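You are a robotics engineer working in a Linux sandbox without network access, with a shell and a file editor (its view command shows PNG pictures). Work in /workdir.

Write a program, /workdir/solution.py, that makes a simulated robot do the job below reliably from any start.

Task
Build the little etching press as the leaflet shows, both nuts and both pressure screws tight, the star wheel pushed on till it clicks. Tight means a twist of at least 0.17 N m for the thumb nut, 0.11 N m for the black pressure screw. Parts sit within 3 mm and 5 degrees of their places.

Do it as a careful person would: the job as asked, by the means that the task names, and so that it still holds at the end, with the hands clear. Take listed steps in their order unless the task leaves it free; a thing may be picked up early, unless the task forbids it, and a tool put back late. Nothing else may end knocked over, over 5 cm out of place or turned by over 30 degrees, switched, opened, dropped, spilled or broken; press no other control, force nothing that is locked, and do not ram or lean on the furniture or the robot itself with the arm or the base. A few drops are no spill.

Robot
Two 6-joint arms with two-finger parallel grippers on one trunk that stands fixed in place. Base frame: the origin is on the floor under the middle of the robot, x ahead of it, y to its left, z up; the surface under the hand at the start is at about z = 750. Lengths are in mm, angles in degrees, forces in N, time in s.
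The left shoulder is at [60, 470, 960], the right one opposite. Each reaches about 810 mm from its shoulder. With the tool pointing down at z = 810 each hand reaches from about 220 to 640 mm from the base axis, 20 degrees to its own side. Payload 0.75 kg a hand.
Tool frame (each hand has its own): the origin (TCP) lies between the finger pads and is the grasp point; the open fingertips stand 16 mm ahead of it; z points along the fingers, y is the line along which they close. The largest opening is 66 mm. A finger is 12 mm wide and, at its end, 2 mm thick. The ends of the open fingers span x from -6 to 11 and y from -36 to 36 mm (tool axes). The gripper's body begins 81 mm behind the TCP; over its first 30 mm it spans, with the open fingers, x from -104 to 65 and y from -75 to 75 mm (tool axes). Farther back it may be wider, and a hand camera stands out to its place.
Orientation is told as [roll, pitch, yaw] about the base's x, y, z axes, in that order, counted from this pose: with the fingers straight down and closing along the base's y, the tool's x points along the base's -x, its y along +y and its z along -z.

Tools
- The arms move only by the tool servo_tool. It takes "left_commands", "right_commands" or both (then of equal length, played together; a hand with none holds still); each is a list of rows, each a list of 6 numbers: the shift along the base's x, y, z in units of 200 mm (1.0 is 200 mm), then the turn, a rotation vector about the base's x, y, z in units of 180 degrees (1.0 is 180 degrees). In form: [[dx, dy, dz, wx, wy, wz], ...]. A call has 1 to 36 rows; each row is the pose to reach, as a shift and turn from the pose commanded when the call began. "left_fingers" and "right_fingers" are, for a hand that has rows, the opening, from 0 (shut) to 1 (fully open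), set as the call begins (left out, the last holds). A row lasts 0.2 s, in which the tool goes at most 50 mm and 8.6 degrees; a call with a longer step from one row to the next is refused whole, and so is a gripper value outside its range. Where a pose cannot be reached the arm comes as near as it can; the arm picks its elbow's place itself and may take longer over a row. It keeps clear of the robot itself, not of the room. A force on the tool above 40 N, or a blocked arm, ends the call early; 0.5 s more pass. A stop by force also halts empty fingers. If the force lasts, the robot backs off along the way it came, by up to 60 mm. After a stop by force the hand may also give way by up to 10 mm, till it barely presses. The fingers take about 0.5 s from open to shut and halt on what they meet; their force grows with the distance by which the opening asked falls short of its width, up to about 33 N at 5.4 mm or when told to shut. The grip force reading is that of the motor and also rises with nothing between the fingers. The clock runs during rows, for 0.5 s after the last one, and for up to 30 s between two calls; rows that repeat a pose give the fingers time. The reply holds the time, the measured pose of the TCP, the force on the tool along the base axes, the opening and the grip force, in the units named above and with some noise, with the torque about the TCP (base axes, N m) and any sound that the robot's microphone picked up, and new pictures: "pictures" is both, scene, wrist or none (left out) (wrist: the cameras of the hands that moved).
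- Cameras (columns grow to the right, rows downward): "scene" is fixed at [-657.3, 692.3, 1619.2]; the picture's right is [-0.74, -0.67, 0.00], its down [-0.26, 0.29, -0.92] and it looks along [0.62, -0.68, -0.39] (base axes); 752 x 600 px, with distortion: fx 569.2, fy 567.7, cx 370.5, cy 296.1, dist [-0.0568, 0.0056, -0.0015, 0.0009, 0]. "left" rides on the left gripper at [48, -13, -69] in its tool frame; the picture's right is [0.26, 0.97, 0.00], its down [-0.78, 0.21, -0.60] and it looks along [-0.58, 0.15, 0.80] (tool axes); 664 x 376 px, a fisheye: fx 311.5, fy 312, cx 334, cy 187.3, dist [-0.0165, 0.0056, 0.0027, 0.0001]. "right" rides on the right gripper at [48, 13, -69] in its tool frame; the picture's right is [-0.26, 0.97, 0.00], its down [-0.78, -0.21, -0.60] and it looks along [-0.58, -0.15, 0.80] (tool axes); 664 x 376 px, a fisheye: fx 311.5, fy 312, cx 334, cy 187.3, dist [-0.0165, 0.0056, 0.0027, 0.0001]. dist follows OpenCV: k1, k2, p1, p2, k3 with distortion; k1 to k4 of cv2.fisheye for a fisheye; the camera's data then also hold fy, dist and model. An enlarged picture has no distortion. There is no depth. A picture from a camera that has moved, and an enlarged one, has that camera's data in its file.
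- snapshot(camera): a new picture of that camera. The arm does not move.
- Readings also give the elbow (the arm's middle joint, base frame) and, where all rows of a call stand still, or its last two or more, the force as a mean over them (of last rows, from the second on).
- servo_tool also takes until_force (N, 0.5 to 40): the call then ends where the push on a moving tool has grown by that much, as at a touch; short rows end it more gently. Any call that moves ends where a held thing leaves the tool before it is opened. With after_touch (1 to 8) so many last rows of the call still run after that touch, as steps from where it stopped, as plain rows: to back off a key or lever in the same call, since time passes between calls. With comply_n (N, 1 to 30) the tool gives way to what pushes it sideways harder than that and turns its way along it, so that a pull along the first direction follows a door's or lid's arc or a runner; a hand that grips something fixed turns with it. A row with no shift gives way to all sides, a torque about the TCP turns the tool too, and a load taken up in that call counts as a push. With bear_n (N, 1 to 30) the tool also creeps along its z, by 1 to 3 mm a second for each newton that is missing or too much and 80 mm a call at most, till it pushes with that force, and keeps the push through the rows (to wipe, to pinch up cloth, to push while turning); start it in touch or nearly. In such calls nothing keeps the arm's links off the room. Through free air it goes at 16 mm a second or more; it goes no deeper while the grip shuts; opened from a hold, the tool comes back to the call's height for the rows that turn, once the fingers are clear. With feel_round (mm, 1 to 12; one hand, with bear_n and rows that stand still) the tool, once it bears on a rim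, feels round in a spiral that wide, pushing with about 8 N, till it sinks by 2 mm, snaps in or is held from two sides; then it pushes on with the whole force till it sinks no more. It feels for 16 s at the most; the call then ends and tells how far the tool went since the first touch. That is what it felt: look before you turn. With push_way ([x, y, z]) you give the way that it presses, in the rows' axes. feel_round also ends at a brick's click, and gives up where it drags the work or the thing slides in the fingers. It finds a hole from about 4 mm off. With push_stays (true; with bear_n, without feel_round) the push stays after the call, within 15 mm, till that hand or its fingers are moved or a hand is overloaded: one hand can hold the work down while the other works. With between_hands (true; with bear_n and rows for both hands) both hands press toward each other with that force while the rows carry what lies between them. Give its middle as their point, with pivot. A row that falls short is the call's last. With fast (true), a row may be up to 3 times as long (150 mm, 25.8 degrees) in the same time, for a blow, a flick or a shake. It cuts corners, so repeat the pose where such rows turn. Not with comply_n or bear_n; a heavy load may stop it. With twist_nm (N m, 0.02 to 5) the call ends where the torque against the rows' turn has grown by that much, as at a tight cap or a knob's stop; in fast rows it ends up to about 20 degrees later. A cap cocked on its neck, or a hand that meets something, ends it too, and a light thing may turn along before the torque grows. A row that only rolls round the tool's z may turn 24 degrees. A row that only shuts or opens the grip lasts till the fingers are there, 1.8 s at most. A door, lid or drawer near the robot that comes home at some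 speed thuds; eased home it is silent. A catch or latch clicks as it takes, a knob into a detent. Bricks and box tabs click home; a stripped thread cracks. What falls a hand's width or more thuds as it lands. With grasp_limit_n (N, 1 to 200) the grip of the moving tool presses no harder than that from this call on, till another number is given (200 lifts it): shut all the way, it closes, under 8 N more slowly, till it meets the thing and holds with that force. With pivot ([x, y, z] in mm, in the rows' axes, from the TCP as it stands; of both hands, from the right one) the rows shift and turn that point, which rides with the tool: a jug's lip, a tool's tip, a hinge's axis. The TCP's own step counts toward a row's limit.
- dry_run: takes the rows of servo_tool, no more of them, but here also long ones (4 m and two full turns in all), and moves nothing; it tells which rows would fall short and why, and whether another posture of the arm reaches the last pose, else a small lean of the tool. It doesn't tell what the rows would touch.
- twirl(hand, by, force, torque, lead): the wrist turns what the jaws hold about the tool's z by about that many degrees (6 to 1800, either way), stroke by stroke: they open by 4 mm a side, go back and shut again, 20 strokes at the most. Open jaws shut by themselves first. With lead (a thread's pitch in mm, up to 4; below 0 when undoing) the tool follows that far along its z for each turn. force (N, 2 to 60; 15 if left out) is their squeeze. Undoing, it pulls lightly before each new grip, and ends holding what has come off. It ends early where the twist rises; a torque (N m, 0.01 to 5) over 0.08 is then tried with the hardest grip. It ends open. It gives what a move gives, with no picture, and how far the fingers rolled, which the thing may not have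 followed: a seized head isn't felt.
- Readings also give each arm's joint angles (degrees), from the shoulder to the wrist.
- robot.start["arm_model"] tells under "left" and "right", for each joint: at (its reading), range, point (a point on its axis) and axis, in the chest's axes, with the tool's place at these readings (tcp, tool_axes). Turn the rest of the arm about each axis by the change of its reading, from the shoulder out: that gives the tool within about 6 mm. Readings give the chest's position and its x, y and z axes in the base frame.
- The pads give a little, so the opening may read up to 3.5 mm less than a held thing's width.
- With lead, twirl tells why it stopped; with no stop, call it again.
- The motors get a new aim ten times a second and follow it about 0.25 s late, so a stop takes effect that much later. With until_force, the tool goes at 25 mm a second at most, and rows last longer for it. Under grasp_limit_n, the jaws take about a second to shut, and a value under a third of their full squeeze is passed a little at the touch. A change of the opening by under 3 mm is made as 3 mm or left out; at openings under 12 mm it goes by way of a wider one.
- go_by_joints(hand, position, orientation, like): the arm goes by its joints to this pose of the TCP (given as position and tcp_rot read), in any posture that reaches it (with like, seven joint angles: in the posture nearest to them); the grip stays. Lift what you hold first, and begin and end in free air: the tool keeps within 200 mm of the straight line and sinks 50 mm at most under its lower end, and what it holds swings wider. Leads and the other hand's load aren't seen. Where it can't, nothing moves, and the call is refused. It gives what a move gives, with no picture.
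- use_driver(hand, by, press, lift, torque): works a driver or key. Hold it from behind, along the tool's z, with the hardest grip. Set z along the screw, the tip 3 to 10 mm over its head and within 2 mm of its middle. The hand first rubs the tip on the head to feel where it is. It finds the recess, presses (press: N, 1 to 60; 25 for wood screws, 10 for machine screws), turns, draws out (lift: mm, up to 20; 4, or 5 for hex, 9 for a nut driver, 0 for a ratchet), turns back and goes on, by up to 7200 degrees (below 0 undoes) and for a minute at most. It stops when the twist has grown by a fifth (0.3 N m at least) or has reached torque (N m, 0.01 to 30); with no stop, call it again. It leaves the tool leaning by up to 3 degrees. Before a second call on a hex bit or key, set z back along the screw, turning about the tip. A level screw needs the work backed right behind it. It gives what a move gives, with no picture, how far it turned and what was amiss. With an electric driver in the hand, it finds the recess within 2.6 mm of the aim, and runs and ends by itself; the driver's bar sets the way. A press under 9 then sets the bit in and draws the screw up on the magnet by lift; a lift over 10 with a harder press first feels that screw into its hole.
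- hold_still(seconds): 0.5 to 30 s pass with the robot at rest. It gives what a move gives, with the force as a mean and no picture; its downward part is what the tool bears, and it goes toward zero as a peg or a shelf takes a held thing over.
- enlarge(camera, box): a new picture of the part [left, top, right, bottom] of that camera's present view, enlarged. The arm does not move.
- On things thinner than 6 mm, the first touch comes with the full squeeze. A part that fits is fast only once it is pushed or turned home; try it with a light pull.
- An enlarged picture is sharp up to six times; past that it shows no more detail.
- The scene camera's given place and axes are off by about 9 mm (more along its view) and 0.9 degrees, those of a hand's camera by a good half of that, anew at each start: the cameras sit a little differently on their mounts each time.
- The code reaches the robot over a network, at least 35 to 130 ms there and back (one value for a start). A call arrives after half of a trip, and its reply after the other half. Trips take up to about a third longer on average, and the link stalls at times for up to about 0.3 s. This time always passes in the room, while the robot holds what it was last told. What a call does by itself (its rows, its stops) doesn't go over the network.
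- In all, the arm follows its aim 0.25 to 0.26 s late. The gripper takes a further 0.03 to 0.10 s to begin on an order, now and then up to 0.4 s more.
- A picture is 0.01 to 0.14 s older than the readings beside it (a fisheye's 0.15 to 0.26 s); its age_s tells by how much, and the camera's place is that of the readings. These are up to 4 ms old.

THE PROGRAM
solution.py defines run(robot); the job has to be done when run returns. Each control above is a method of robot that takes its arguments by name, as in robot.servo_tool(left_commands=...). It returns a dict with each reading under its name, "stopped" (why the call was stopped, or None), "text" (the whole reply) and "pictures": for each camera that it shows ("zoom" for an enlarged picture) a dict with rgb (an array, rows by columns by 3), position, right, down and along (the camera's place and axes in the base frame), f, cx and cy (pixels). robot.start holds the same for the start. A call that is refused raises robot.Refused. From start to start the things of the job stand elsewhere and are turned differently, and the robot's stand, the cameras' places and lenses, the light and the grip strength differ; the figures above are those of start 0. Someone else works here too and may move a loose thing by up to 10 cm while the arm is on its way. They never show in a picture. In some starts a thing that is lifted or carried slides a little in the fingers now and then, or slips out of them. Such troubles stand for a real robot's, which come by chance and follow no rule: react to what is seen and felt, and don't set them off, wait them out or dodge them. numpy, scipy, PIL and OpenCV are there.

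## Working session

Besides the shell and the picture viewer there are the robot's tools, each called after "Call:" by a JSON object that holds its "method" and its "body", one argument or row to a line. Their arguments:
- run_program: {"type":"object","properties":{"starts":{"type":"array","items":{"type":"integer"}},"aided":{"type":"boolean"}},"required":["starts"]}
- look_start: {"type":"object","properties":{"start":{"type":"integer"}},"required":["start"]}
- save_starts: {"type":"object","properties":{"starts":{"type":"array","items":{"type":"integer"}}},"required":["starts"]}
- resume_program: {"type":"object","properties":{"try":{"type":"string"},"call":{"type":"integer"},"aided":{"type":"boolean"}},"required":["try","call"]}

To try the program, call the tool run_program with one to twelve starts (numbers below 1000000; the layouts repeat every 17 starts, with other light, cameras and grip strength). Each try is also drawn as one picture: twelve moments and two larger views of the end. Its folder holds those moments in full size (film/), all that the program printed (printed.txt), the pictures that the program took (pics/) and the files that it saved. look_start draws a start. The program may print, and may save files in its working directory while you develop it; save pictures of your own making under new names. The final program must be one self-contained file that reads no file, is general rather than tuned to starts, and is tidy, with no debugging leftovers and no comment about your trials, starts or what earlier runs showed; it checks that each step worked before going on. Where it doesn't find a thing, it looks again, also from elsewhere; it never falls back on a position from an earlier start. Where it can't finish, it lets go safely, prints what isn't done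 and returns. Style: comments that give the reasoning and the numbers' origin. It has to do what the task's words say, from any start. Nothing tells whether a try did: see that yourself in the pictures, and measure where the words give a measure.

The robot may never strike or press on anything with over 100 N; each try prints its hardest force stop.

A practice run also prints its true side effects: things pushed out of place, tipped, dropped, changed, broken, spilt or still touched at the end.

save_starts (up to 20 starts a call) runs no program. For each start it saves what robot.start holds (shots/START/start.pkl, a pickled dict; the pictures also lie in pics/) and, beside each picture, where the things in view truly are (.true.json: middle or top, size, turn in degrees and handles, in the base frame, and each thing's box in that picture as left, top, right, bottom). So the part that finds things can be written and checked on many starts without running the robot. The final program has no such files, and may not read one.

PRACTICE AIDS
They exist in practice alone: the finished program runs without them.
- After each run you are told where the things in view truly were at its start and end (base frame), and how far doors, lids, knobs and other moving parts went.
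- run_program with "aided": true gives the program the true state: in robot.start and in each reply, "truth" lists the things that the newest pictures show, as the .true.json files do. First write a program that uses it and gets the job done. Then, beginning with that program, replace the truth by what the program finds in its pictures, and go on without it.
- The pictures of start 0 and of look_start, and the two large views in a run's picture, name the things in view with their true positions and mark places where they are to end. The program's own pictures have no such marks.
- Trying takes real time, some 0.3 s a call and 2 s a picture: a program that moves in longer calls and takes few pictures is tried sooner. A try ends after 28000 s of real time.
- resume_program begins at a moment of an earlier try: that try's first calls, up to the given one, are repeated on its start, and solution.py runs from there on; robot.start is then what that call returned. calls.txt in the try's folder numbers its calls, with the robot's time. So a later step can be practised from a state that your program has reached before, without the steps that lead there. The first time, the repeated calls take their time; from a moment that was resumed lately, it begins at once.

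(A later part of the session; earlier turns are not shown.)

```bash
cd /workdir/src; cat 00* 10_geometry* 20_pictures*
```

```text
import numpy as np
import cv2
from scipy.ndimage import gaussian_filter1d
from scipy.spatial import ConvexHull
from scipy.spatial.transform import Rotation

cv2.setNumThreads(1)

# ---------------------------------------------------------------------------------------------
# Poses are 4 x 4 matrices, in mm and degrees; most helpers also take stacks of them.
# ---------------------------------------------------------------------------------------------
X, Y, Z = np.eye(3)
SAME = np.eye(4)


def length(v):
    return np.linalg.norm(v, axis=-1)


def unit(v):
    v = np.asarray(v, float)
    return v / np.maximum(length(v), 1e-12)[..., None]


def pose(p=(0, 0, 0), R=np.eye(3)):
    p, R = np.asarray(p, float), np.asarray(R, float)
    T = np.zeros(np.broadcast_shapes(p.shape[:-1], R.shape[:-2]) + (4, 4))
    T[..., :3, :3], T[..., :3, 3], T[..., 3, 3] = R, p, 1
    return T


def turn(axis, degrees):
    K = np.cross(np.eye(3), unit(axis)[..., None, :])
    a = np.radians(degrees)[..., None, None]
    return pose(R=np.eye(3) + np.sin(a) * K + (1 - np.cos(a)) * K @ K)


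def inv(T):
    R = np.swapaxes(T[..., :3, :3], -1, -2)
    return pose(-(R @ T[..., :3, 3:])[..., 0], R)


def at(T, P):
    """The points P, given in the axes of T."""
    P = np.asarray(P, float)
    if P.ndim == 1:
        return T[..., :3, :3] @ P + T[..., :3, 3]
    return P @ np.swapaxes(T[..., :3, :3], -1, -2) + T[..., None, :3, 3]


def step(x):
    """The pose of six numbers: a shift and a rotation vector."""
    x = np.asarray(x, float)
    return pose(x[..., :3]) @ turn(x[..., 3:], length(x[..., 3:]))


def as_step(T):
    w = Rotation.from_matrix(T[..., :3, :3].reshape(-1, 3, 3)).as_rotvec(degrees=True)
    return np.concatenate([T[..., :3, 3], w.reshape(T.shape[:-2] + (3,))], -1)


def angle(a, b):
    return np.degrees(np.arccos(np.clip((unit(a) * unit(b)).sum(-1), -1, 1)))


def grid(xs, ys, zs):
    return [(x, y, z) for x in xs for y in ys for z in zs]


def between(a, b, pitch):
    """Points from a to b, both included, at most pitch apart."""
    a, b = np.asarray(a, float), np.asarray(b, float)
    return np.linspace(a, b, int(length(b - a) / pitch) + 2)


# ---------------------------------------------------------------------------------------------
# Solid models, built of convex pieces.
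# ---------------------------------------------------------------------------------------------
def loft(bottom, top):
    """The corners and edges of the solid between two outlines."""
    n = len(bottom)
    edges = [e for i in range(n) for e in ((i, (i + 1) % n), (n + i, n + (i + 1) % n), (i, n + i))]
    return np.vstack([bottom, top]).astype(float), edges


def prism(outline, axis, lo, hi):
    outline = np.array(outline, float)
    return loft(np.insert(outline, axis, lo, 1), np.insert(outline, axis, hi, 1))


def box(x0, x1, y0, y1, z0, z1):
    return prism([(x0, y0), (x1, y0), (x1, y1), (x0, y1)], 2, z0, z1)


def lathe(profile, T=SAME):
    """The cones of a turned part from its (z, radius) profile."""
    return [(T, *a, *b) for a, b in zip(profile, profile[1:]) if b[0] > a[0]]


def circle(centre, r, n, T=SAME):
    a = np.arange(n) * 2 * np.pi / n
    out = np.c_[np.cos(a), np.sin(a), 0 * a]
    return at(T, centre + r * out), np.cross(Z, out) @ T[:3, :3].T


class Shape:
    """A solid that can tell what it hides and which of its edges an eye sees."""
    SKEW = np.array([.36, .48, .8])     # any direction that no edge has

    def __init__(self, prisms=(), cones=(), balls=(), rings=(), lines=(), pitch=1.0):
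        self.cones, self.balls, self.pitch = cones, balls, pitch
        self.bodies = [V for V, _ in prisms]
        self.bodies += [np.vstack([circle(z0 * Z, r0, 16, T)[0], circle(z1 * Z, r1, 16, T)[0]])
                        for T, z0, r0, z1, r1 in cones]
        self.bodies += [np.vstack([circle(c + r * np.sin(a) * Z, r * np.cos(a), 8)[0]
                                   for a in (-1.2, -.45, .45, 1.2)]) for c, r in balls]
        self.corners = np.vstack(self.bodies)
        self.middle = (self.corners.min(0) + self.corners.max(0)) / 2
        self.radius = length(self.corners - self.middle).max()
        planes = [np.unique(ConvexHull(V).equations.round(6), axis=0) for V in self.bodies]
        self.planes = np.vstack(planes).astype(np.float32)
        self.first = np.cumsum([0] + [len(p) for p in planes[:-1]])

        pieces = [self.line(V[i], V[j]) for V, edges in prisms for i, j in edges]
        if pieces:
            # Where two pieces meet flush, half or all of a small ring round the seam is solid: no edge.
            P, D = map(np.vstack, zip(*pieces))
            u = unit(np.cross(D, self.SKEW))
            solid = sum(self.holds(P + .15 * (np.cos(a) * u + np.sin(a) * np.cross(D, u))).astype(int)
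                        for a in np.arange(24) * np.pi / 12 + .05)
            keep = (np.abs(solid - 12) > 1) & (solid < 23)
            pieces = [(P[keep], D[keep])]
        pieces += [self.line(*np.array(ends, float)) for ends in lines]
        rims = {(id(T), z, r): (z * Z, r, T) for T, z0, r0, z1, r1 in cones for z, r in ((z0, r0), (z1, r1))}
        for centre, r, T in list(rims.values()) + [(np.array(c, float), r, SAME) for c, r in rings]:
            pieces.append(circle(centre, r, max(int(2 * np.pi * r / pitch), 12), T))
        self.P, self.D = map(np.vstack, zip(*pieces))
        self.sketches = {}

    def line(self, a, b):
        n = max(int(round(length(b - a) / self.pitch)), 1)
        return a + np.outer((np.arange(n) + .5) / n, b - a), np.tile(unit(b - a), (n, 1))

    def holds(self, P, grow=0.):
        heights = P.astype(np.float32) @ self.planes[:, :3].T + self.planes[:, 3]
        return (np.maximum.reduceat(heights, self.first, axis=1) < grow).any(1)

    def hides(self, P, eye, grow=-.08):
        """Which lines of sight from the eye to the points P pass through the solid."""
        normals, offsets = self.planes[:, :3], self.planes[:, 3] - np.float32(grow)
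        s, e = P.astype(np.float32) @ normals.T + offsets, normals @ eye.astype(np.float32) + offsets
        with np.errstate(divide='ignore', invalid='ignore'):
            t = s / (s - e)
        enter = np.maximum.reduceat(np.where(s > 0, np.where(e > 0, 2, t), 0), self.first, axis=1)
        leave = np.minimum.reduceat(np.where((s <= 0) & (e > 0), t, 1), self.first, axis=1)
        return (enter < leave).any(1)

    def edges(self, eye):
        """Points and directions of the edges and outlines that the eye sees."""
        pieces = [(self.P, self.D)]
        for T, z0, r0, z1, r1 in self.cones:
            e = at(inv(T), eye)
            c = (r0 + (r1 - r0) / (z1 - z0) * (e[2] - z0)) / max(np.hypot(e[0], e[1]), 1e-6)
            if abs(c) < .98:
                for a in np.arctan2(e[1], e[0]) + np.arccos(c) * np.array([1, -1]):
                    out = np.array([np.cos(a), np.sin(a), 0])
                    pieces.append(self.line(*at(T, [r0 * out + z0 * Z, r1 * out + z1 * Z])))
        for c, r in self.balls:
            w, k = unit(eye - c), r / length(eye - c)
            u = unit(np.cross(w, self.SKEW))
            pieces.append(circle(r * k * Z, r * np.sqrt(1 - k * k), 24, pose(c, np.c_[u, np.cross(w, u), w])))
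        P, D = map(np.vstack, zip(*pieces))
        seen = ~self.hides(P, eye)
        return P[seen], D[seen]

    def sketch(self, eye):
        """Some 70 of those edge points, kept for directions about 12 degrees apart: for quick searches."""
        key = tuple(np.round(unit(eye - self.middle) * 5).astype(int))
        if key not in self.sketches:
            P, D = self.edges(self.middle + 250 * unit(np.array(key) + .1))
            pick = np.linspace(0, len(P) - 1, 70).astype(int)
            self.sketches[key] = P[pick], D[pick]
        return self.sketches[key]


# ---------------------------------------------------------------------------------------------
# Pictures, and fitting a model's edges to them.
# ---------------------------------------------------------------------------------------------
class Picture:
    """A hand camera's picture. Whoever takes it adds q (the joints) and camera (its pose)."""

    def __init__(self, data):
        self.rgb = np.asarray(data['rgb'])
        self.size = np.array(self.rgb.shape[1::-1])
        self.f = np.array([data['f'], data.get('fy', data['f'])])
        self.centre = np.array([data['cx'], data['cy']]) - .5       # pixel middles lie at halves
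        self.bend = np.r_[data['dist'][3::-1], 1] if data.get('model') == 'fisheye' else None
        U, _, Vt = np.linalg.svd(np.c_[data['right'], data['down'], data['along']])
        self.told = pose(data['position'], U @ Vt)
        self.q = self.camera = self.fingers = None
        self.cast, self.kept = np.ones(3), {}

    def project(self, P):
        """Pixels of points given in the camera's axes."""
        if self.bend is None:
            return self.centre + self.f * P[..., :2] / np.maximum(P[..., 2:], 1e-3)
        r = np.maximum(length(P[..., :2]), 1e-9)
        a = np.minimum(np.arctan2(r, P[..., 2]), 1.5)
        return self.centre + self.f * P[..., :2] * (a * np.polyval(self.bend, a * a) / r)[..., None]

    def rays(self, uv):
        m = (np.asarray(uv, float) - self.centre) / self.f
        if self.bend is None:
            return unit(np.concatenate([m, np.ones_like(m[..., :1])], -1))
        a = d = np.maximum(length(m), 1e-9)[..., None]
        for _ in range(6):
            a = d / np.polyval(self.bend, a * a)
        return np.concatenate([m / d * np.sin(a), np.cos(a)], -1)

    def pixels(self, P):
        return self.project(at(inv(self.camera), P))

    def on_plane(self, uv, z):
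        """Where the pixels' rays meet the level z."""
        eye, rays = self.camera[:3, 3], self.rays(uv) @ self.camera[:3, :3].T
        return eye + rays * ((z - eye[2]) / np.minimum(rays[..., 2], -.05))[..., None]

    def shows(self, uv, margin=4):
        """Which pixels lie in the picture and are not behind the hand's own fingers."""
        inside = (uv > margin).all(-1) & (uv < self.size - 1 - margin).all(-1)
        if self.fingers is None:
            return inside
        return inside & ~self.sample(self.fingers, uv)

    def sample(self, layer, uv):
        u, v = np.moveaxis(np.clip(uv + .5, 0, self.size - 1).astype(int), -1, 0)
        return layer[v, u]

    def blurred(self, scale):
        if scale not in self.kept:
            self.kept[scale] = cv2.GaussianBlur(self.rgb.astype(np.float32), (0, 0), .6 * scale)
        return self.kept[scale]

    def colour(self, name):
        """A mask of the pixels of that colour, with the camera's cast taken out. The table has hue 33
        at saturation 0.4, the bushes 30 at 0.45, brass 41 to 45 at 0.65."""
        if name not in self.kept:
            hue, saturation, value = cv2.split(cv2.cvtColor(self.blurred(1) / np.float32(255 * self.cast),
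                                                            cv2.COLOR_RGB2HSV))
            bright = np.percentile(value[::4, ::4], 80)
            lit = value > .12 * bright
            mask = {'green': lambda: (abs(hue - 150) < 40) & (saturation > .2) & lit,
                    'red': lambda: (abs(hue - 182) > 164) & (saturation > .45) & lit,
                    'brass': lambda: (abs(hue - 49) < 13) & (saturation > .5) & lit,
                    'wood': lambda: (abs(hue - 28) < 9) & (saturation > .33) & lit,
                    'black': lambda: (value < .45 * bright) & ((saturation < .3) | ~lit),
                    'pale': lambda: saturation < .3}[name]()
            self.kept[name] = mask if self.fingers is None else mask & ~self.fingers
        return self.kept[name]

    def edge_maps(self, scale):
        """For eight directions, how clear an edge of that direction lies within a pixel; the picture
        is shrunk by scale. Edges across the direction count against it, so that clutter scores low."""
        if ('edges', scale) not in self.kept:
            small = cv2.resize(self.rgb, None, fx=1 / scale, fy=1 / scale, interpolation=cv2.INTER_AREA)
            small = cv2.GaussianBlur(small.astype(np.float32), (0, 0), .6)
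            gx, gy = (cv2.Sobel(small, -1, *order, scale=1 / 8) for order in ((1, 0), (0, 1)))
            xx, yy, xy = (gx * gx).sum(2), (gy * gy).sum(2), (gx * gy).sum(2)
            contrast = (xx + yy) / (small.mean(2) + 25) ** 2
            strength = contrast / (contrast + .05 ** 2)
            twice = np.arctan2(2 * xy, xx - yy)
            if self.fingers is not None:
                strength *= cv2.resize(self.fingers.astype(np.uint8), small.shape[1::-1]) == 0
            maps = np.array([cv2.dilate(strength * np.maximum(np.cos(twice - k * np.pi / 4), 0) ** 3,
                                        np.ones((3, 3))) for k in range(8)])
            self.kept['edges', scale] = (maps - .3 * np.roll(maps, 4, 0)).astype(np.float16)
        return self.kept['edges', scale]

    def edges_across(self, uv, normal, reach):
        """Where the picture has edges along each normal within reach pixels, and how clear (0 to 1)."""
        scale = max(1, int(reach / 8))
        n = int(np.ceil(reach / scale)) + 3
        d, along = np.arange(-n, n + 1) * scale, normal[:, ::-1] * [1, -1]
        profile = 0
        for t in (-3, -1.5, 0, 1.5, 3):
            m = (uv[:, None] + t * scale ** .5 * along[:, None] + d[:, None] * normal[:, None]).astype(np.float32)
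            profile += cv2.remap(self.blurred(scale), m[..., 0], m[..., 1], cv2.INTER_LINEAR,
                                 borderMode=cv2.BORDER_REPLICATE) / 5
        slope = length(gaussian_filter1d(profile, .8, axis=1, order=1))
        a, b, c = slope[:, 2:-4], slope[:, 3:-3], slope[:, 4:-2]
        peak = (b > a) & (b >= c)
        where = d[3:-3] + scale * np.where(peak, .5 * (a - c) / np.minimum(a - 2 * b + c, -1e-9), 0)
        contrast = (b / (profile[:, 3:-3].mean(2) + 25)) ** 2
        return where, np.where(peak, contrast / (contrast + .03 ** 2), 0)


NUDGES = step(np.eye(6) * .01)


def seen_edges(shape, T, picture, blockers=()):
    """The model's edge points that the picture should show, their pixels and the edges' normals there."""
    Tc = inv(picture.camera) @ T
    P, D = shape.edges(inv(Tc)[:3, 3])
    uv = picture.project(at(Tc, P))
    along = picture.project(at(Tc, P + D)) - uv
    seen = picture.shows(uv) & (length(along) > .25 * picture.f[0] / length(at(Tc, P)))
    for other, place in blockers:
        if seen.any():
            seen[seen] = ~other.hides(at(inv(place) @ T, P[seen]), at(inv(place), picture.camera[:3, 3]))
    return P[seen], uv[seen], unit(along[seen])[:, ::-1] * [1, -1]


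class Fit:
    """The pose T near the given one at which the model's edges lie on those of the pictures.

    doubt holds the standard deviations of the expected pose (shift of its middle, turn), along `axes`.
    The search begins `span` mm to both sides of each edge and narrows to 3 pixels. score is the mean
    clearness of the edges found within about a pixel: over 0.5 for the right thing, about 0.3 for
    anything else. evidence also counts their length, to choose between models; weakest is the score
    of the side that shows least."""

    def __init__(self, shape, T, pictures, doubt, span, blockers=(), expected=None, axes=SAME):
        self.T, self.score, self.count, self.evidence, self.weakest = T, 0, 0, 0, 0
        expected = T if expected is None else expected
        R = (inv(axes) @ expected)[:3, :3]
        A = np.block([[R, R @ np.cross(np.eye(3), np.radians(shape.middle)).T], [0 * R, R]]) / np.c_[doubt]
        self.weight = prior = A.T @ A
        picture = pictures[-1]
        reach = min(span * picture.f[0] / length(at(T, shape.middle) - picture.camera[:3, 3]), 48)
        for reach in np.geomspace(max(reach, 4), 3, int(np.log(max(reach, 4) / 3) / .4) + 2):
            rows = []
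            for picture in pictures:
                P, uv, normal = seen_edges(shape, self.T, picture, blockers)
                if len(P):
                    moved = picture.project(at(inv(picture.camera) @ self.T @ NUDGES, P))
                    out = normal * np.sign(((uv - uv.mean(0)) * normal).sum(1))[:, None]
                    rows.append((((moved - uv) * normal).sum(2).T / .01, out, *picture.edges_across(uv, normal, reach)))
            if not rows:
                return
            J, out, where, clear = map(np.concatenate, zip(*rows))
            off, x, i = as_step(inv(expected) @ self.T), np.zeros(6), np.arange(len(J))
            for spread in reach * np.array([.7, .6, .5, .42, .35, .3, .3]):
                pull = clear * np.exp(-.5 * ((where - (J @ x)[:, None]) / spread) ** 2)
                best = pull.argmax(1)
                weighted = J.T * pull[i, best] / (2 * spread) ** 2
                self.weight = prior + weighted @ J
                x = np.linalg.solve(self.weight, weighted @ where[i, best] - prior @ off)
            self.T = self.T @ step(x)
        scores = (clear * np.exp(-.5 * ((where - (J @ x)[:, None]) / 1.2) ** 2)).max(1)
        self.score, self.count = scores.mean(), len(J)
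        self.evidence = (self.score - .3) * self.count * shape.pitch
        sides = circle(0, 1, 12)[0][:, :2] @ out.T > .87
        self.weakest = min((scores[side].mean() for side in sides if side.mean() > .06), default=0)


def slide(shape, poses, picture, within):
    """Slides the sketch of each pose over the picture by up to `within` mm. Gives the best scores and
    the poses, shifted on their level to where they score so, best first."""
    Tc = inv(picture.camera) @ poses
    middle = at(Tc, shape.middle)
    per_mm = picture.f[0] / np.median(length(middle))
    scale = max(1, int(round(shape.radius * per_mm / 24)))
    maps = picture.edge_maps(scale)
    P, D = map(np.array, zip(*[shape.sketch(eye) for eye in inv(Tc)[:, :3, 3]]))
    uv = picture.project(at(Tc, P))
    along = picture.project(at(Tc, P + D)) - uv
    direction = np.round(np.arctan2(-along[..., 0], along[..., 1]) * 8 / np.pi).astype(int) % 8
    n = int(within * per_mm / scale / 2) + 1
    shifts = 2 * (np.indices((2 * n + 1, 2 * n + 1)).reshape(2, -1).T - n)
    spots = np.round((uv + .5) / scale - .5).astype(np.int32)
    scores, best = [], []
    for k, (u, v) in zip(direction, np.swapaxes(spots, 1, 2)):
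        score = maps[k, np.clip(v + shifts[:, 1:], 0, maps.shape[1] - 1),
                     np.clip(u + shifts[:, :1], 0, maps.shape[2] - 1)].mean(1, dtype=np.float32)
        scores.append(score.max())
        best.append(shifts[score.argmax()])
    middles, order = at(poses, shape.middle), np.argsort(scores)[::-1]
    found = picture.on_plane(picture.project(middle) + scale * np.array(best), middles[:, 2])
    return np.array(scores)[order], (pose(found - middles) @ poses)[order]cat: '00*': No such file or directory
```

```bash
cd /workdir/src; cat 05_dev.py 30_models* 40_arm*
```

```text
import pickle, time, os  # DEV
def note(*a):  # DEV
    import numpy  # DEV
    with numpy.printoptions(precision=2, suppress=True, linewidth=200), open('notes.txt', 'a') as f:  # DEV
        print('%.0f|' % time.process_time(), *[round(float(x), 2) if isinstance(x, (float, numpy.floating)) else x for x in a], file=f)  # DEV
def truth(arm, kind, T):  # DEV
    import sys; sys.path.insert(0, '/workdir/dev'); import devaid  # DEV
    return devaid.truth(arm, kind, T)  # DEV
def keep(*a):  # DEV
    import sys; sys.path.insert(0, '/workdir/dev'); import devaid  # DEV
    return devaid.keep(globals(), *a)  # DEV


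# ---------------------------------------------------------------------------------------------
# The press and the hand. All sizes were measured by fitting these models to close-up pictures.
# The world's axes are those of the press frame: the origin lies in the middle of its
# underside, x runs along the rollers away from the nameplate, y along the bed, z up.
# ---------------------------------------------------------------------------------------------
CHEEK, NOTCH, STUD = 39, 72, 21     # x of the cheeks' middles; y of the guides' notches, of the studs


def frame_shape():
    half_cheek = [[(10.4, 8), (29, 8), (29, 105), (12.4, 105), (10.4, 103)],        # post
                  [(29, 8), (67.7, 8), (67.7, 38.3), (66, 40), (29, 40)],           # rail
                  [(67.7, 8), (76.3, 8), (76.3, 31), (67.7, 31)],                   # under the notch
                  [(76.3, 8), (92, 8), (86, 40), (78, 40), (76.3, 38.3)]]           # end
    prisms, studs = [box(-55, 55, -95, 95, 0, 8)], []
    for x in (-CHEEK, CHEEK):
        prisms += [box(x - 6, x + 6, -10.4, 10.4, 8, 12)]
        prisms += [prism(np.array(o) * [side, 1], 0, x - 6, x + 6) for o in half_cheek for side in (-1, 1)]
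        studs += lathe([(105, 3), (125, 3), (126, 2)], pose((x, -STUD * np.sign(x), 0)))
    plate = [(-45.1, 32, 17.3), (-45.1, 64, 17.3), (-45.1, 64, 29.4), (-45.1, 32, 29.4)]
    return Shape(prisms, studs, lines=list(zip(plate, np.roll(plate, 1, 0))), pitch=2.5)


FRAME = frame_shape()

BOARD = (-220, 112, -410, 412)      # the kit is laid out on this board: x from, x to, y from, y to
BOARD_TOP, TABLE_TOP = -5., -15.    # the frame has 5 mm feet, and the board is 10 mm thick
LEAFLET = Shape([prism([(143, -15), (400, -15), (400, 330), (225, 330)], 1, -215, 215)], pitch=200)


def ground(P):
    """The level under these points: the board, or the table round it."""
    x, y = P[..., 0], P[..., 1]
    return np.where((x > BOARD[0]) & (x < BOARD[1]) & (y > BOARD[2]) & (y < BOARD[3]), BOARD_TOP, TABLE_TOP)


# A finger's cross sections (z, x from, x to, y from, y to), y counted from half the opening.
FINGER = [(16, -2.5, 8, 0, 1.5), (-20, -15.5, 15, 3.5, 17.6), (-42, -27, 26, 5.5, 27), (-68, -22, 22, 7, 27)]
FINGERTIP = np.array([2.5, 0, 16])


def finger_pieces(opening):
    pieces = []
    for side in (1, -1):
        rings = [[(x, side * (opening / 2 + y), z) for x, y in ((x0, y0), (x1, y0), (x1, y1), (x0, y1))]
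                 for z, x0, x1, y0, y1 in FINGER]
        pieces += [loft(a, b) for a, b in zip(rings, rings[1:])]
    return pieces


def skin(pieces, pitch):
    """Points over the sides of lofted pieces."""
    points = []
    for V, _ in pieces:
        n = len(V) // 2
        for ring in np.linspace(V[:n], V[n:], int(length(V[n:] - V[:n]).max() / pitch) + 2):
            points += [between(a, b, pitch)[1:] for a, b in zip(ring, np.roll(ring, 1, 0))]
    return np.vstack(points)


TIP_SKIN, ROOT_SKIN = skin(finger_pieces(0)[:1], 4.5), skin(finger_pieces(0)[1:3], 10)


RAIL, HOUSING, WRIST = (-22, 22, -75, 75, -95, -67), (-104, -24, -23, 23, -130, -81), (-35, 35, -35, 35, -230, -95)
HAND = Shape(finger_pieces(30) + [box(*b) for b in (RAIL, HOUSING, WRIST, (25, 70, -35, 35, -105, -50))], pitch=100)


def hand_skin(*cameras):
    """Points over the rest of the hand: the fingers' rail, the housing beside it, the camera's cube
    round each of its possible places, and the wrist."""
    boxes = [RAIL, HOUSING, np.c_[np.min(cameras, 0) - (15, 15, 20), np.max(cameras, 0) + (15, 15, 10)].ravel()]
    fronts = [grid(np.arange(x0 + 11, x1, 13), np.arange(y0 + 11, y1, 13), [z1]) for x0, x1, y0, y1, _, z1 in boxes]
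    return np.vstack([skin([box(*b) for b in boxes], 13), *fronts, skin([box(*WRIST)], 24)])


def both_fingers(points, opening):
    points = points + opening / 2 * Y
    return np.vstack([points, points * [1, -1, 1]])


def pinches(points, closing, leans, depth):
    """Tool poses in a part's axes. The fingers close along that axis and their tips pass the point by
    depth; at lean 0 they point along -z. The camera may be on either side."""
    grips = []
    for point in points:
        for lean in leans:
            for y in (closing, -closing):
                R = turn(closing, lean) @ pose(R=np.c_[np.cross(y, -Z), y, -Z])
                grips.append(pose(point) @ R @ pose(depth * Z - FINGERTIP))
    return np.array(grips)


class Kind:
    """A kind of part.

    rests: for each way it can lie, the turn from its own axes and the yaw after which that repeats;
    alike: turns that leave it as it is; holds: (width, tool poses) for each way to take it, surest first;
    colour, tinted: points within the solid that show in that colour; squeeze: the grip's limit in N;
    stand: the height and shape of what the kit holds it on; sure: the least score of a true fit."""

    def __init__(self, name, count, shape, colour, tinted, rests, alike, holds=(), squeeze=200, stand=(0, None),
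                 sure=.5):
        self.name, self.count, self.shape, self.squeeze, self.sure = name, count, shape, squeeze, sure
        self.colour, self.tinted, (self.raised, self.stand) = colour, np.array(tinted, float), stand
        self.alike, self.round = np.array(alike), len(alike) > 4
        self.rests = [(pose(-at(R, shape.middle) * [1, 1, 0] - at(R, shape.corners)[:, 2].min() * Z) @ R, period)
                      for R, period in rests]
        if holds:
            self.grips = np.vstack([grips for _, grips in holds])
            self.widths, self.risks = np.vstack([[(w, 1.5 * k)] * len(grips) for k, (w, grips) in enumerate(holds)]).T
            free = [not shape.holds(P, 8).any() for P in at(self.grips, hand_skin((48, 0, -69)))]
            self.grips, self.widths, self.risks = self.grips[free], self.widths[free], self.risks[free]

    def lying(self, pitch, steady=False):
        """Its poses on a level at the origin, at yaws this far apart; steady ones rest squarely."""
        return np.vstack([turn(Z, np.arange(0, period, pitch)) @ T for T, period in self.rests
                          if not steady or abs(T[2, :3]).max() > .999])


def block_shape(flat, peak):
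    """A bearing block: a core with a V seat, 20 x 12.8, between two flanges that straddle a cheek.
    Its flat end and the peaks of its V are at these heights."""
    up = np.sign(peak - flat)
    end, floor = peak - 1.7 * up, peak - 5.7 * up
    flange = [(6.4, flat + up), (7.4, flat), (9.4, flat), (9.4, end - up), (8.4, end), (7.4, end), (6.4, end - up)]
    half = [(4.3, flat), (10, flat), (10, peak), (4.3, floor)]
    return Shape([prism(np.array(flange) * [side, 1], 1, -14, 14) for side in (-1, 1)]
                 + [prism(np.array(half) * [side, 1], 0, -6.35, 6.35) for side in (-1, 1)]
                 + [box(-6.35, 6.35, -4.3, 4.3, *sorted((flat, floor)))], pitch=.8)


def roller_shape(half, shaft=None):
    """A roller along z from the profile of its half; the long shaft points to -z."""
    other = [(-z, r) for z, r in half[::-1]]
    if shaft:
        other[:2] = [(z - shaft + half[-1][0], r) for z, r in other[:2]]
    return Shape(cones=lathe(other + half), pitch=1.5)


def slab(a, b, h, top, bottom, **details):
    """A plate of half sizes a and b and height h, with bevels at its top and bottom."""
    rings = [[(x * (a - c), y * (b - c), z) for x, y in ((-1, -1), (1, -1), (1, 1), (-1, 1))]
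             for c, z in ((bottom, 0), (0, bottom), (0, h - top), (top, h))]
    return Shape([loft(p, q) for p, q in zip(rings, rings[1:]) if p != q], **details)


def cradle(r):
    return 7, Shape([box(r / 2, r + 7, -r - 2, r + 2, z - 4, z + 4) for z in (-20, 20)], pitch=20)


def plinth(a, b):
    return 9, Shape([box(4 - a, a - 4, 4 - b, b - 4, -9, 0)], pitch=20)


def star_shape():
    cones, balls = lathe([(0, 10.5), (34.6, 10.5), (36, 9.1)]), []
    for R in turn(Z, np.arange(0, 360, 90)):
        cones += lathe([(10.5, 2.5), (37, 2.5)], pose(9 * Z) @ R @ turn(Y, 90))
        balls.append((at(R, (43.3, 0, 9)), 6.4))
    return Shape(cones=cones, balls=balls, pitch=1.2)


SPINS, HALF_TURN = turn(Z, np.arange(0, 360, 15)), [SAME, turn(Z, 180)]
ON_SIDE, ON_END, UPSIDE_DOWN = turn(Y, 90), turn(X, 90), turn(X, 180)
ALL_ROUND, FROM_ABOVE, ACROSS = np.arange(-180, 180, 7.5), np.arange(-67.5, 68, 7.5), np.arange(45, 136, 7.5)
ON_FLANGE = np.arange(-56, -39, 2)      # a block taken by one flange lets the hand lean toward a far slot
ROLLER = [(26.5, 15), (28, 13.5), (28, 5), (34, 5), (34, 10), (44, 10), (44, 5), (45.2, 5), (46, 4.2)]
AXIS = grid([0], [0], [-24, -12, 0, 12, 24])
BLOCK_RESTS = [(SAME, 180), (UPSIDE_DOWN, 180), (ON_SIDE, 360), (ON_END, 360)]
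BOTH_WAYS = np.vstack([SPINS, UPSIDE_DOWN @ SPINS])

SHORT = Kind('short bearing block', 2, block_shape(0, 11.7), 'brass', grid([-8, 0, 8], [-8, 0, 8], [4]), BLOCK_RESTS, HALF_TURN,
             [(18.8, pinches([(0, 0, 6)], X, ALL_ROUND, 2)), (28, pinches([(0, 0, 6)], Y, ALL_ROUND[::2], 4)),
              (28, pinches([(-8.3, 0, 5.2)], Y, ON_FLANGE, 0))])
TALL = Kind('tall bearing block', 2, block_shape(25.7, 0), 'red', grid([-7, 7], [-8, 8], [8, 15, 22]), BLOCK_RESTS, HALF_TURN,
            [(18.8, pinches([(0, 0, 18)], X, ALL_ROUND, 2)), (28, pinches([(0, 0, 15)], Y, ALL_ROUND[::2], 6)),
             (28, pinches([(-8.3, 0, 17)], Y, ON_FLANGE, 0))])
LOWER = Kind('lower roller', 1, roller_shape(ROLLER), 'pale', AXIS, [(ON_SIDE, 180)], BOTH_WAYS,
             [(30, pinches([(0, 0, 0)], Y, ACROSS, 6))], stand=cradle(15))
UPPER = Kind('long-shafted roller', 1, roller_shape(ROLLER, 67), 'pale', AXIS, [(ON_SIDE, 360)], SPINS,
             [(30, pinches([(0, 0, 0)], Y, ACROSS, 6))], stand=cradle(15))
GUIDE = Kind('guide roller', 2, roller_shape([(30.1, 8), (31.6, 6.5), (31.6, 4), (44.5, 4), (45, 3.5)]),
             'pale', AXIS, [(ON_SIDE, 180)], BOTH_WAYS, [(16, pinches([(0, 0, 0)], Y, ACROSS, 4))], stand=cradle(8))
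BED = Kind('bed', 1, slab(29, 100, 8, .5, .5, pitch=2), 'pale', grid([-20, 20], [-80, -40, 0, 40, 80], [7]),
           [(SAME, 180)], HALF_TURN, [(58, pinches([(0, 0, 4.5)], X, FROM_ABOVE, 1.5))], stand=plinth(29, 100), sure=.65)
FELT = Kind('felt', 1, slab(27, 55.2, 5, .5, .5, pitch=2), 'pale', grid([-20, 20], [-45, -20, 0, 20, 45], [4]),
            [(SAME, 180)], HALF_TURN, [(54, pinches([(0, 43, 2.5)], X, FROM_ABOVE, 1.5))], squeeze=6,
            stand=plinth(27, 55), sure=.65)
CROSSHEAD = Kind('crosshead', 1,
                 slab(48.1, 29, 8, 1, 0,
                      rings=[((s * CHEEK, y, 8), r) for s in (-1, 1) for y, r in ((-s * STUD, 3.5), (0, 4.25))]),
                 'green', grid([-25, 0, 25], [-20, 0, 20], [7]), [(SAME, 180)], HALF_TURN,
                 [(58, pinches([(0, 0, 4.5)], Y, FROM_ABOVE, 1.5))], stand=plinth(48, 29))
NUT = Kind('thumb nut', 2,
           Shape(cones=lathe([(0, 7.5), (4, 7.5), (4, 12.32), (14, 12.32)]),
                 rings=[((0, 0, 0), 3.5), ((0, 0, 14), 3.5)], pitch=.8),
           'brass', circle(10 * Z, 8, 8)[0], [(SAME, 1), (UPSIDE_DOWN, 1), (ON_SIDE, 360)], SPINS,
           [(25, pinches([(0, 0, 9.5)], Y, ALL_ROUND, 3))], sure=.45)
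SCREW = Kind('pressure screw', 2,
             Shape(cones=lathe([(0, 2.5), (1.4, 3.9), (10.9, 3.9), (10.9, 6), (13.9, 6), (13.9, 4), (35.9, 4),
                                (35.9, 13.75), (47, 13.75), (49, 11.8)]), pitch=.8),
             'black', [*circle(42 * Z, 8, 4)[0], *grid([0], [0], [6, 12, 20, 28])],
             [(ON_SIDE, 360), (UPSIDE_DOWN, 1), (turn(Y, 74), 360)], SPINS,
             [(27.5, pinches([(0, 0, 42.5)], Y, ALL_ROUND, 3))], sure=.52)
STAR = Kind('star wheel', 1, star_shape(), 'red', circle(9 * Z, 43.3, 4)[0], [(SAME, 90)], SPINS,
            [(21, pinches([(0, 0, 26)], Y, FROM_ABOVE, 5))])
NUT.rim, SCREW.rim = 10.5, 43       # the height at which the fingers turn them
BUSH = Kind('wooden bush', 2, Shape(cones=lathe([(0, 13), (16, 13)]), rings=[((0, 0, 16), 4.5)], pitch=.8),
            'wood', circle(14 * Z, 9, 8)[0], [(SAME, 1)], SPINS)
KINDS = [UPPER, LOWER, GUIDE, BED, FELT, CROSSHEAD, STAR, SCREW, TALL, NUT, SHORT, BUSH]


# ---------------------------------------------------------------------------------------------
# One arm. Joint angles q: shoulder azimuth, upper arm from the upright, elbow bend, forearm roll,
# wrist bend, tool roll. Link lengths and ranges follow from robot.start["arm_model"].
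# ---------------------------------------------------------------------------------------------
UPPER_ARM, FOREARM, TOOL = 305.94, 300., 199.7
OPEN = 66.
DOWN = turn(Y, 180)                 # the tool at roll, pitch and yaw 0
# Some degrees inside the joints' ranges, and 10 degrees off the stretched elbow and straight wrist.
LOWEST = np.array([-120, -45, 10, -160, 12, -168])
HIGHEST = np.array([120, 79, 152, 160, 120, 168])
# Friction holds each joint this far short of its aim, and it gives way this far per N m (measured
# by pressing on the board).
PLAY = np.array([.29, .6, .36, .1, .1, .2])
GIVE = np.array([.7, .23, .24, 1.05, .55, 0])
# How far the arm may differ from what the motors tell: its foot (6), each joint's zero (6) and the
# camera's mount (6). The foot's values also take up the first, rough sight of the frame.
ARM_DOUBT = np.array([40, 40, 20, 1, 1, 8, .01, 1.2, 1.2, 5, 4, 4, 5, 5, 12, .6, .6, .6])


def links(q):
    """The poses of the six links, counted from the shoulder."""
    T, poses = SAME, []
    for j, (axis, reach) in enumerate(((Z, 0), (Y, 0), (Y, UPPER_ARM), (Z, FOREARM), (Y, 0), (Z, 0))):
        T = T @ pose(reach * Z) @ turn(axis, q[..., j])
        poses.append(T)
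    return poses


def forward(q):
    return links(q)[-1] @ pose(TOOL * Z)


def inverse(T):
    """Joint angles with the elbow up; where T is too far, the elbow comes out straight."""
    wrist = T[..., :3, 3] - TOOL * T[..., :3, 2]
    far = length(wrist)
    bend = np.arccos(np.clip((far ** 2 - UPPER_ARM ** 2 - FOREARM ** 2) / (2 * UPPER_ARM * FOREARM), -1, 1))
    lean = np.arccos(wrist[..., 2] / far) - np.arctan2(FOREARM * np.sin(bend), UPPER_ARM + FOREARM * np.cos(bend))
    q = np.degrees([np.arctan2(wrist[..., 1], wrist[..., 0]), lean, bend])
    M = turn(Y, -q[1] - q[2]) @ turn(Z, -q[0]) @ T
    rest = [np.arctan2(M[..., 1, 2], M[..., 0, 2]), np.arccos(np.clip(M[..., 2, 2], -1, 1)),
            np.arctan2(M[..., 2, 1], -M[..., 2, 0])]
    return np.stack([*q, *np.degrees(rest)], -1)


def give(q, loads):
    """Degrees by which each joint gives way to loads: (link, mm along its z, force in the shoulder's axes)."""
    L, torque = links(q), np.zeros(np.shape(q))
    for j, axis in enumerate((2, 1, 1, 2, 1, 2)):
        for link, out, force in loads:
            if link >= j:
                lever = at(L[link], out * Z) - L[j][..., :3, 3]
                torque[..., j] += (np.cross(lever / 1000, force) * L[j][..., :3, axis]).sum(-1)
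    return GIVE * torque


def sag(q):
    """How far the links' weights (N, fitted to the arm's droop) draw each joint."""
    return give(q, [(1, .7 * UPPER_ARM, -5.8 * Z), (2, .35 * FOREARM, -2.9 * Z), (3, -.15 * FOREARM, -2.9 * Z),
                    (5, 92, -4.9 * Z)])


def reachable(q, slack=0):
    return ((q > LOWEST - slack) & (q < HIGHEST + slack)).all(-1)


def paced(postures, pace):
    """Rows along a chain of postures, at pace mm or 8 degrees a row, easing in and out."""
    dense = np.vstack([postures[0], *(between(a, b, 1.5)[1:] for a, b in zip(postures, postures[1:]))])
    d = as_step(inv(forward(dense[:-1])) @ forward(dense[1:]))
    time = np.r_[0, np.cumsum(np.maximum(length(d[:, :3]) / pace, length(d[:, 3:]) / 8) + 1e-9)]
    n = int(time[-1] + 2.2)
    speeds = np.minimum(1, np.minimum(np.arange(n) + 1, np.arange(n, 0, -1) - .5) / 2)
    ticks = np.cumsum(speeds) / speeds.sum() * time[-1]
    return np.stack([np.interp(ticks, time, column) for column in dense.T], 1)


class Trouble(Exception):
    """A step did not go as planned."""


class Arm:
    """Turns true tool poses into commands and readings into true poses.

    The motors' readings are off by several degrees, but in a steady way: a fixed error of the arm's
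    foot, of each joint's zero and of the camera's mount. These are solved from sights of the frame."""

    def __init__(self, robot, name):
        self.robot, self.name, self.heard = robot, name, ''
        start = robot.start
        self.shoulder = pose(np.add(start['arm_model'][name]['point'][1], np.round(start['chest position'])))
        self.read(start)
        self.lens = Picture(start['pictures'][name])
        self.told_mount = inv(self.told) @ self.lens.told
        self.skin = hand_skin(self.told_mount[:3, 3])
        self.told_foot = pose((-500, 0, -760)) @ self.shoulder      # a guess until the frame is found
        self.sights = []
        self.errors, self.doubt = np.zeros(18), np.diag(ARM_DOUBT ** 2)
        self.aim, self.anchored = self.told, False      # the commanded pose, and whether it is sure
        self.bias, self.side = np.zeros(6), np.zeros(6)
        self.opening, self.held, self.cast = OPEN, None, np.ones(3)

    def read(self, reply):
        self.reply = reply
        odd = {k: v for k, v in reply.items() if k.split('_')[0].split(' ')[0] not in ('t', 'left', 'right', 'chest', 'text', 'pictures', 'truth', 'stopped', 'arm', 'stops')}  # DEV
        odd and note('ODD', str(odd)[:200])  # DEV
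        rot = Rotation.from_euler('xyz', reply[self.name + '_tcp_rot'], degrees=True).as_matrix()
        self.told = pose(reply[self.name + '_position'], rot) @ DOWN
        self.q = inverse(inv(self.shoulder) @ self.told)
        self.width = reply[self.name + '_grip_width']
        self.heard += str(reply.get('heard') or '')

    def call(self, control, **arguments):
        try:
            self.read(getattr(self.robot, control)(**arguments))
        except self.robot.Refused as refusal:
            raise Trouble(f'the {self.name} arm refused: {refusal}')

    # ----- true poses
    def tool(self, q=None, errors=None):
        e = self.errors if errors is None else errors
        return self.told_foot @ step(e[..., :6]) @ forward((self.q if q is None else q) + e[..., 6:12])

    def mount(self, errors=None):
        return self.told_mount @ step((self.errors if errors is None else errors)[..., 12:])

    def camera(self, q=None, errors=None):
        return self.tool(q, errors) @ self.mount(errors)

    def joints(self, T):
        q = inverse(inv(self.told_foot @ step(self.errors[:6])) @ T)
        return np.where(q[..., 2:3] > 1, q - self.errors[6:12], 0)      # 0 is never reachable

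    def camera_slopes(self, q):
        """How the frame's pose in the camera's axes changes with each error, for a stack of postures."""
        nudged = self.camera(q[:, None], self.errors + .01 * np.eye(18))
        return np.swapaxes(as_step(nudged @ inv(self.camera(q))[:, None]), 1, 2) / .01

    def calibrate(self, picture, fit):
        """Takes one more sight of the frame into the estimate of the arm's errors."""
        floor = np.diag(np.square([.1, .1, .1, .03, .03, .03]))        # the readings' rounding
        self.sights.append((picture.q, inv(fit.T) @ picture.camera, np.linalg.inv(np.linalg.inv(fit.weight) + floor)))
        q, cameras, weights = map(np.array, zip(*self.sights))
        prior = np.diag(ARM_DOUBT ** -2.)
        for round_ in range(8):
            miss, J = as_step(cameras @ inv(self.camera(q))), self.camera_slopes(q)
            odd = np.einsum('ni,nij,nj->n', miss, weights, miss) * (round_ > 2)
            W = weights / (1 + odd / 30)[:, None, None]                # a false sight counts little
            self.doubt = np.linalg.inv(prior + np.einsum('nia,nij,njb->ab', J, W, J))
            self.errors = self.errors + self.doubt @ (np.einsum('nia,nij,nj->a', J, W, miss) - prior @ self.errors)

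    # ----- pictures
    def picture(self, data, mask_fingers=True):
        picture = Picture(data)
        picture.q = inverse(inv(self.shoulder) @ picture.told @ inv(self.told_mount))
        picture.camera, picture.cast = self.camera(picture.q), self.cast
        if mask_fingers:
            mask = np.zeros(picture.rgb.shape[:2], np.uint8)
            for piece in finger_pieces(self.width):
                P = at(inv(self.mount()), skin([piece], 8))
                uv = picture.project(P[P[:, 2] > 5])
                cv2.fillConvexPoly(mask, cv2.convexHull(np.clip(uv, -9000, 9000).astype(np.int32)), 1)
            rim = 2 * int(picture.f[0] / 110) + 1       # about 0.7 mm more at the fingertips
            picture.fingers = cv2.dilate(mask, np.ones((rim, rim))) > 0
        return picture

    def snapshot(self):
        return self.picture(self.robot.snapshot(camera=self.name)['pictures'][self.name])

    def zoom(self, middle, radius, mask_fingers=True):
        """An enlarged picture of the ball round that point."""
        P = at(inv(self.camera()), middle)
        half = np.clip(self.lens.f[0] * radius / length(P), 32, self.lens.size[1] / 2 - 1)
        uv = np.clip(self.lens.project(P), half, self.lens.size - half)
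        reply = self.robot.enlarge(camera=self.name, box=[int(v) for v in (*(uv - half), *(uv + half))])
        return self.picture(reply['pictures']['zoom'], mask_fingers)

    def look(self, shape, T):
        """The sharpest picture that holds all of the shape."""
        middle = at(T, shape.middle)
        if shape.radius + 8 > .5 * length(middle - self.camera()[:3, 3]):
            return self.snapshot()
        return self.zoom(middle, shape.radius + 14)

    # ----- moving
    def anchor(self):
        """Rows count from the commanded pose, which no reply tells; this makes it known. Free air only."""
        T = self.shoulder @ forward(self.q - sag(self.q))
        rot = Rotation.from_matrix((T @ DOWN)[:3, :3]).as_euler('xyz', degrees=True)
        try:
            self.call('go_by_joints', hand=self.name, position=T[:3, 3].tolist(), orientation=rot.tolist())
        except Trouble:
            return
        self.aim, self.anchored = T, True
        self.bias, self.side = np.zeros(6), np.zeros(6)

    def forget_aim(self):
        """At a stop the commanded pose becomes the measured one, and the arm then sags under it."""
        self.aim, self.anchored = self.shoulder @ forward(self.q - sag(self.q)), False
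        self.bias, self.side = np.zeros(6), np.zeros(6)

    def aims(self, path, push=None):
        """The commands that take the joints along the path: each leads its joint by the play. For a push
        (a force at the finger pads) it leads further by what the joint gives way under it: an aim
        simply set beyond the work would press mostly sideways, as the arm is far stiffer along its reach."""
        here, side, sides = self.q, self.side, []
        for q in path:
            moves = abs(q - here) > .04
            here, side = np.where(moves, q, here), np.where(moves, np.sign(q - here), side)
            sides.append(side)
        lead = PLAY * np.array(sides)
        if push is not None:
            lead += give(path, [(5, TOOL + 10, push @ (self.told_foot @ step(self.errors[:6]))[:3, :3])])
        return self.shoulder @ forward(path - sag(path) + self.bias + lead), side

    def rows(self, aims):
        turns = as_step(aims @ inv(self.aim))[:, 3:]
        for before, w in zip(turns, turns[1:]):     # past half a turn, count on instead of jumping back
            w -= 360 * unit(w) * (length(w - before) > 180)
        return np.c_[(aims[:, :3, 3] - self.aim[:3, 3]) / 200, turns / 180].round(6).tolist()

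    def send(self, aims, **options):
        self.call('servo_tool', **{self.name + '_commands': self.rows(aims)}, **options)
        self.aim = aims[-1]
        if self.reply['stopped']:
            self.forget_aim()
            raise Trouble(f"the {self.name} arm was stopped: {self.reply['stopped']}")

    def follow(self, path, rest=3, learn=.5, push=None, **options):
        """Goes along a path of joint angles, one row each, and rests for some rows: the soft joints
        take a second to come to a stand. In free air, the share `learn` of what they then miss is
        added to their aims from there on."""
        aims, self.side = self.aims(np.array([*path] + [path[-1]] * rest), push)
        rows = []
        for a, b in zip([self.aim, *aims], aims):       # taking up the play can make a row too long
            d = as_step(inv(a) @ b)
            n = int(max(length(d[:3]) / 49, length(d[3:]) / 8.5)) + 1
            rows += [a @ step(d * k / n) for k in range(1, n + 1)]
        while rows:
            n = np.argmax(np.r_[length(np.array(self.rows(np.array(rows[:36])))[:, 3:]) > .9, True])
            self.send(np.array(rows[:n]), **options)
            rows = rows[n:]
        self.bias = self.bias + learn * np.clip(path[-1] - self.q, -1.5, 1.5)

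    def trace(self, tools, rest=3, learn=.5, **options):
        """Goes through these tool poses, one row each."""
        path = self.joints(tools)
        if not reachable(path, 4).all() or abs(np.diff([self.q, *path], axis=0)).max() > 45:
            raise Trouble(f'the {self.name} arm cannot reach that far')
        self.follow(path, rest, learn, **options)

    def glide(self, T, pace=6., rest=3, learn=.5, **options):
        """A slow move in a straight line, at pace mm a row."""
        here = self.tool()
        d = as_step(inv(here) @ T)
        n = int(max(length(d[:3]) / pace, length(d[3:]) / 4)) + 1
        self.trace(here @ step(np.outer(np.arange(1, n + 1) / n, d)), rest, learn, **options)

    def set_fingers(self, opening, **options):
        self.opening = opening
        self.send(self.aim[None], **{self.name + '_fingers': float(np.clip(opening / OPEN, 0, 1))}, **options)
```

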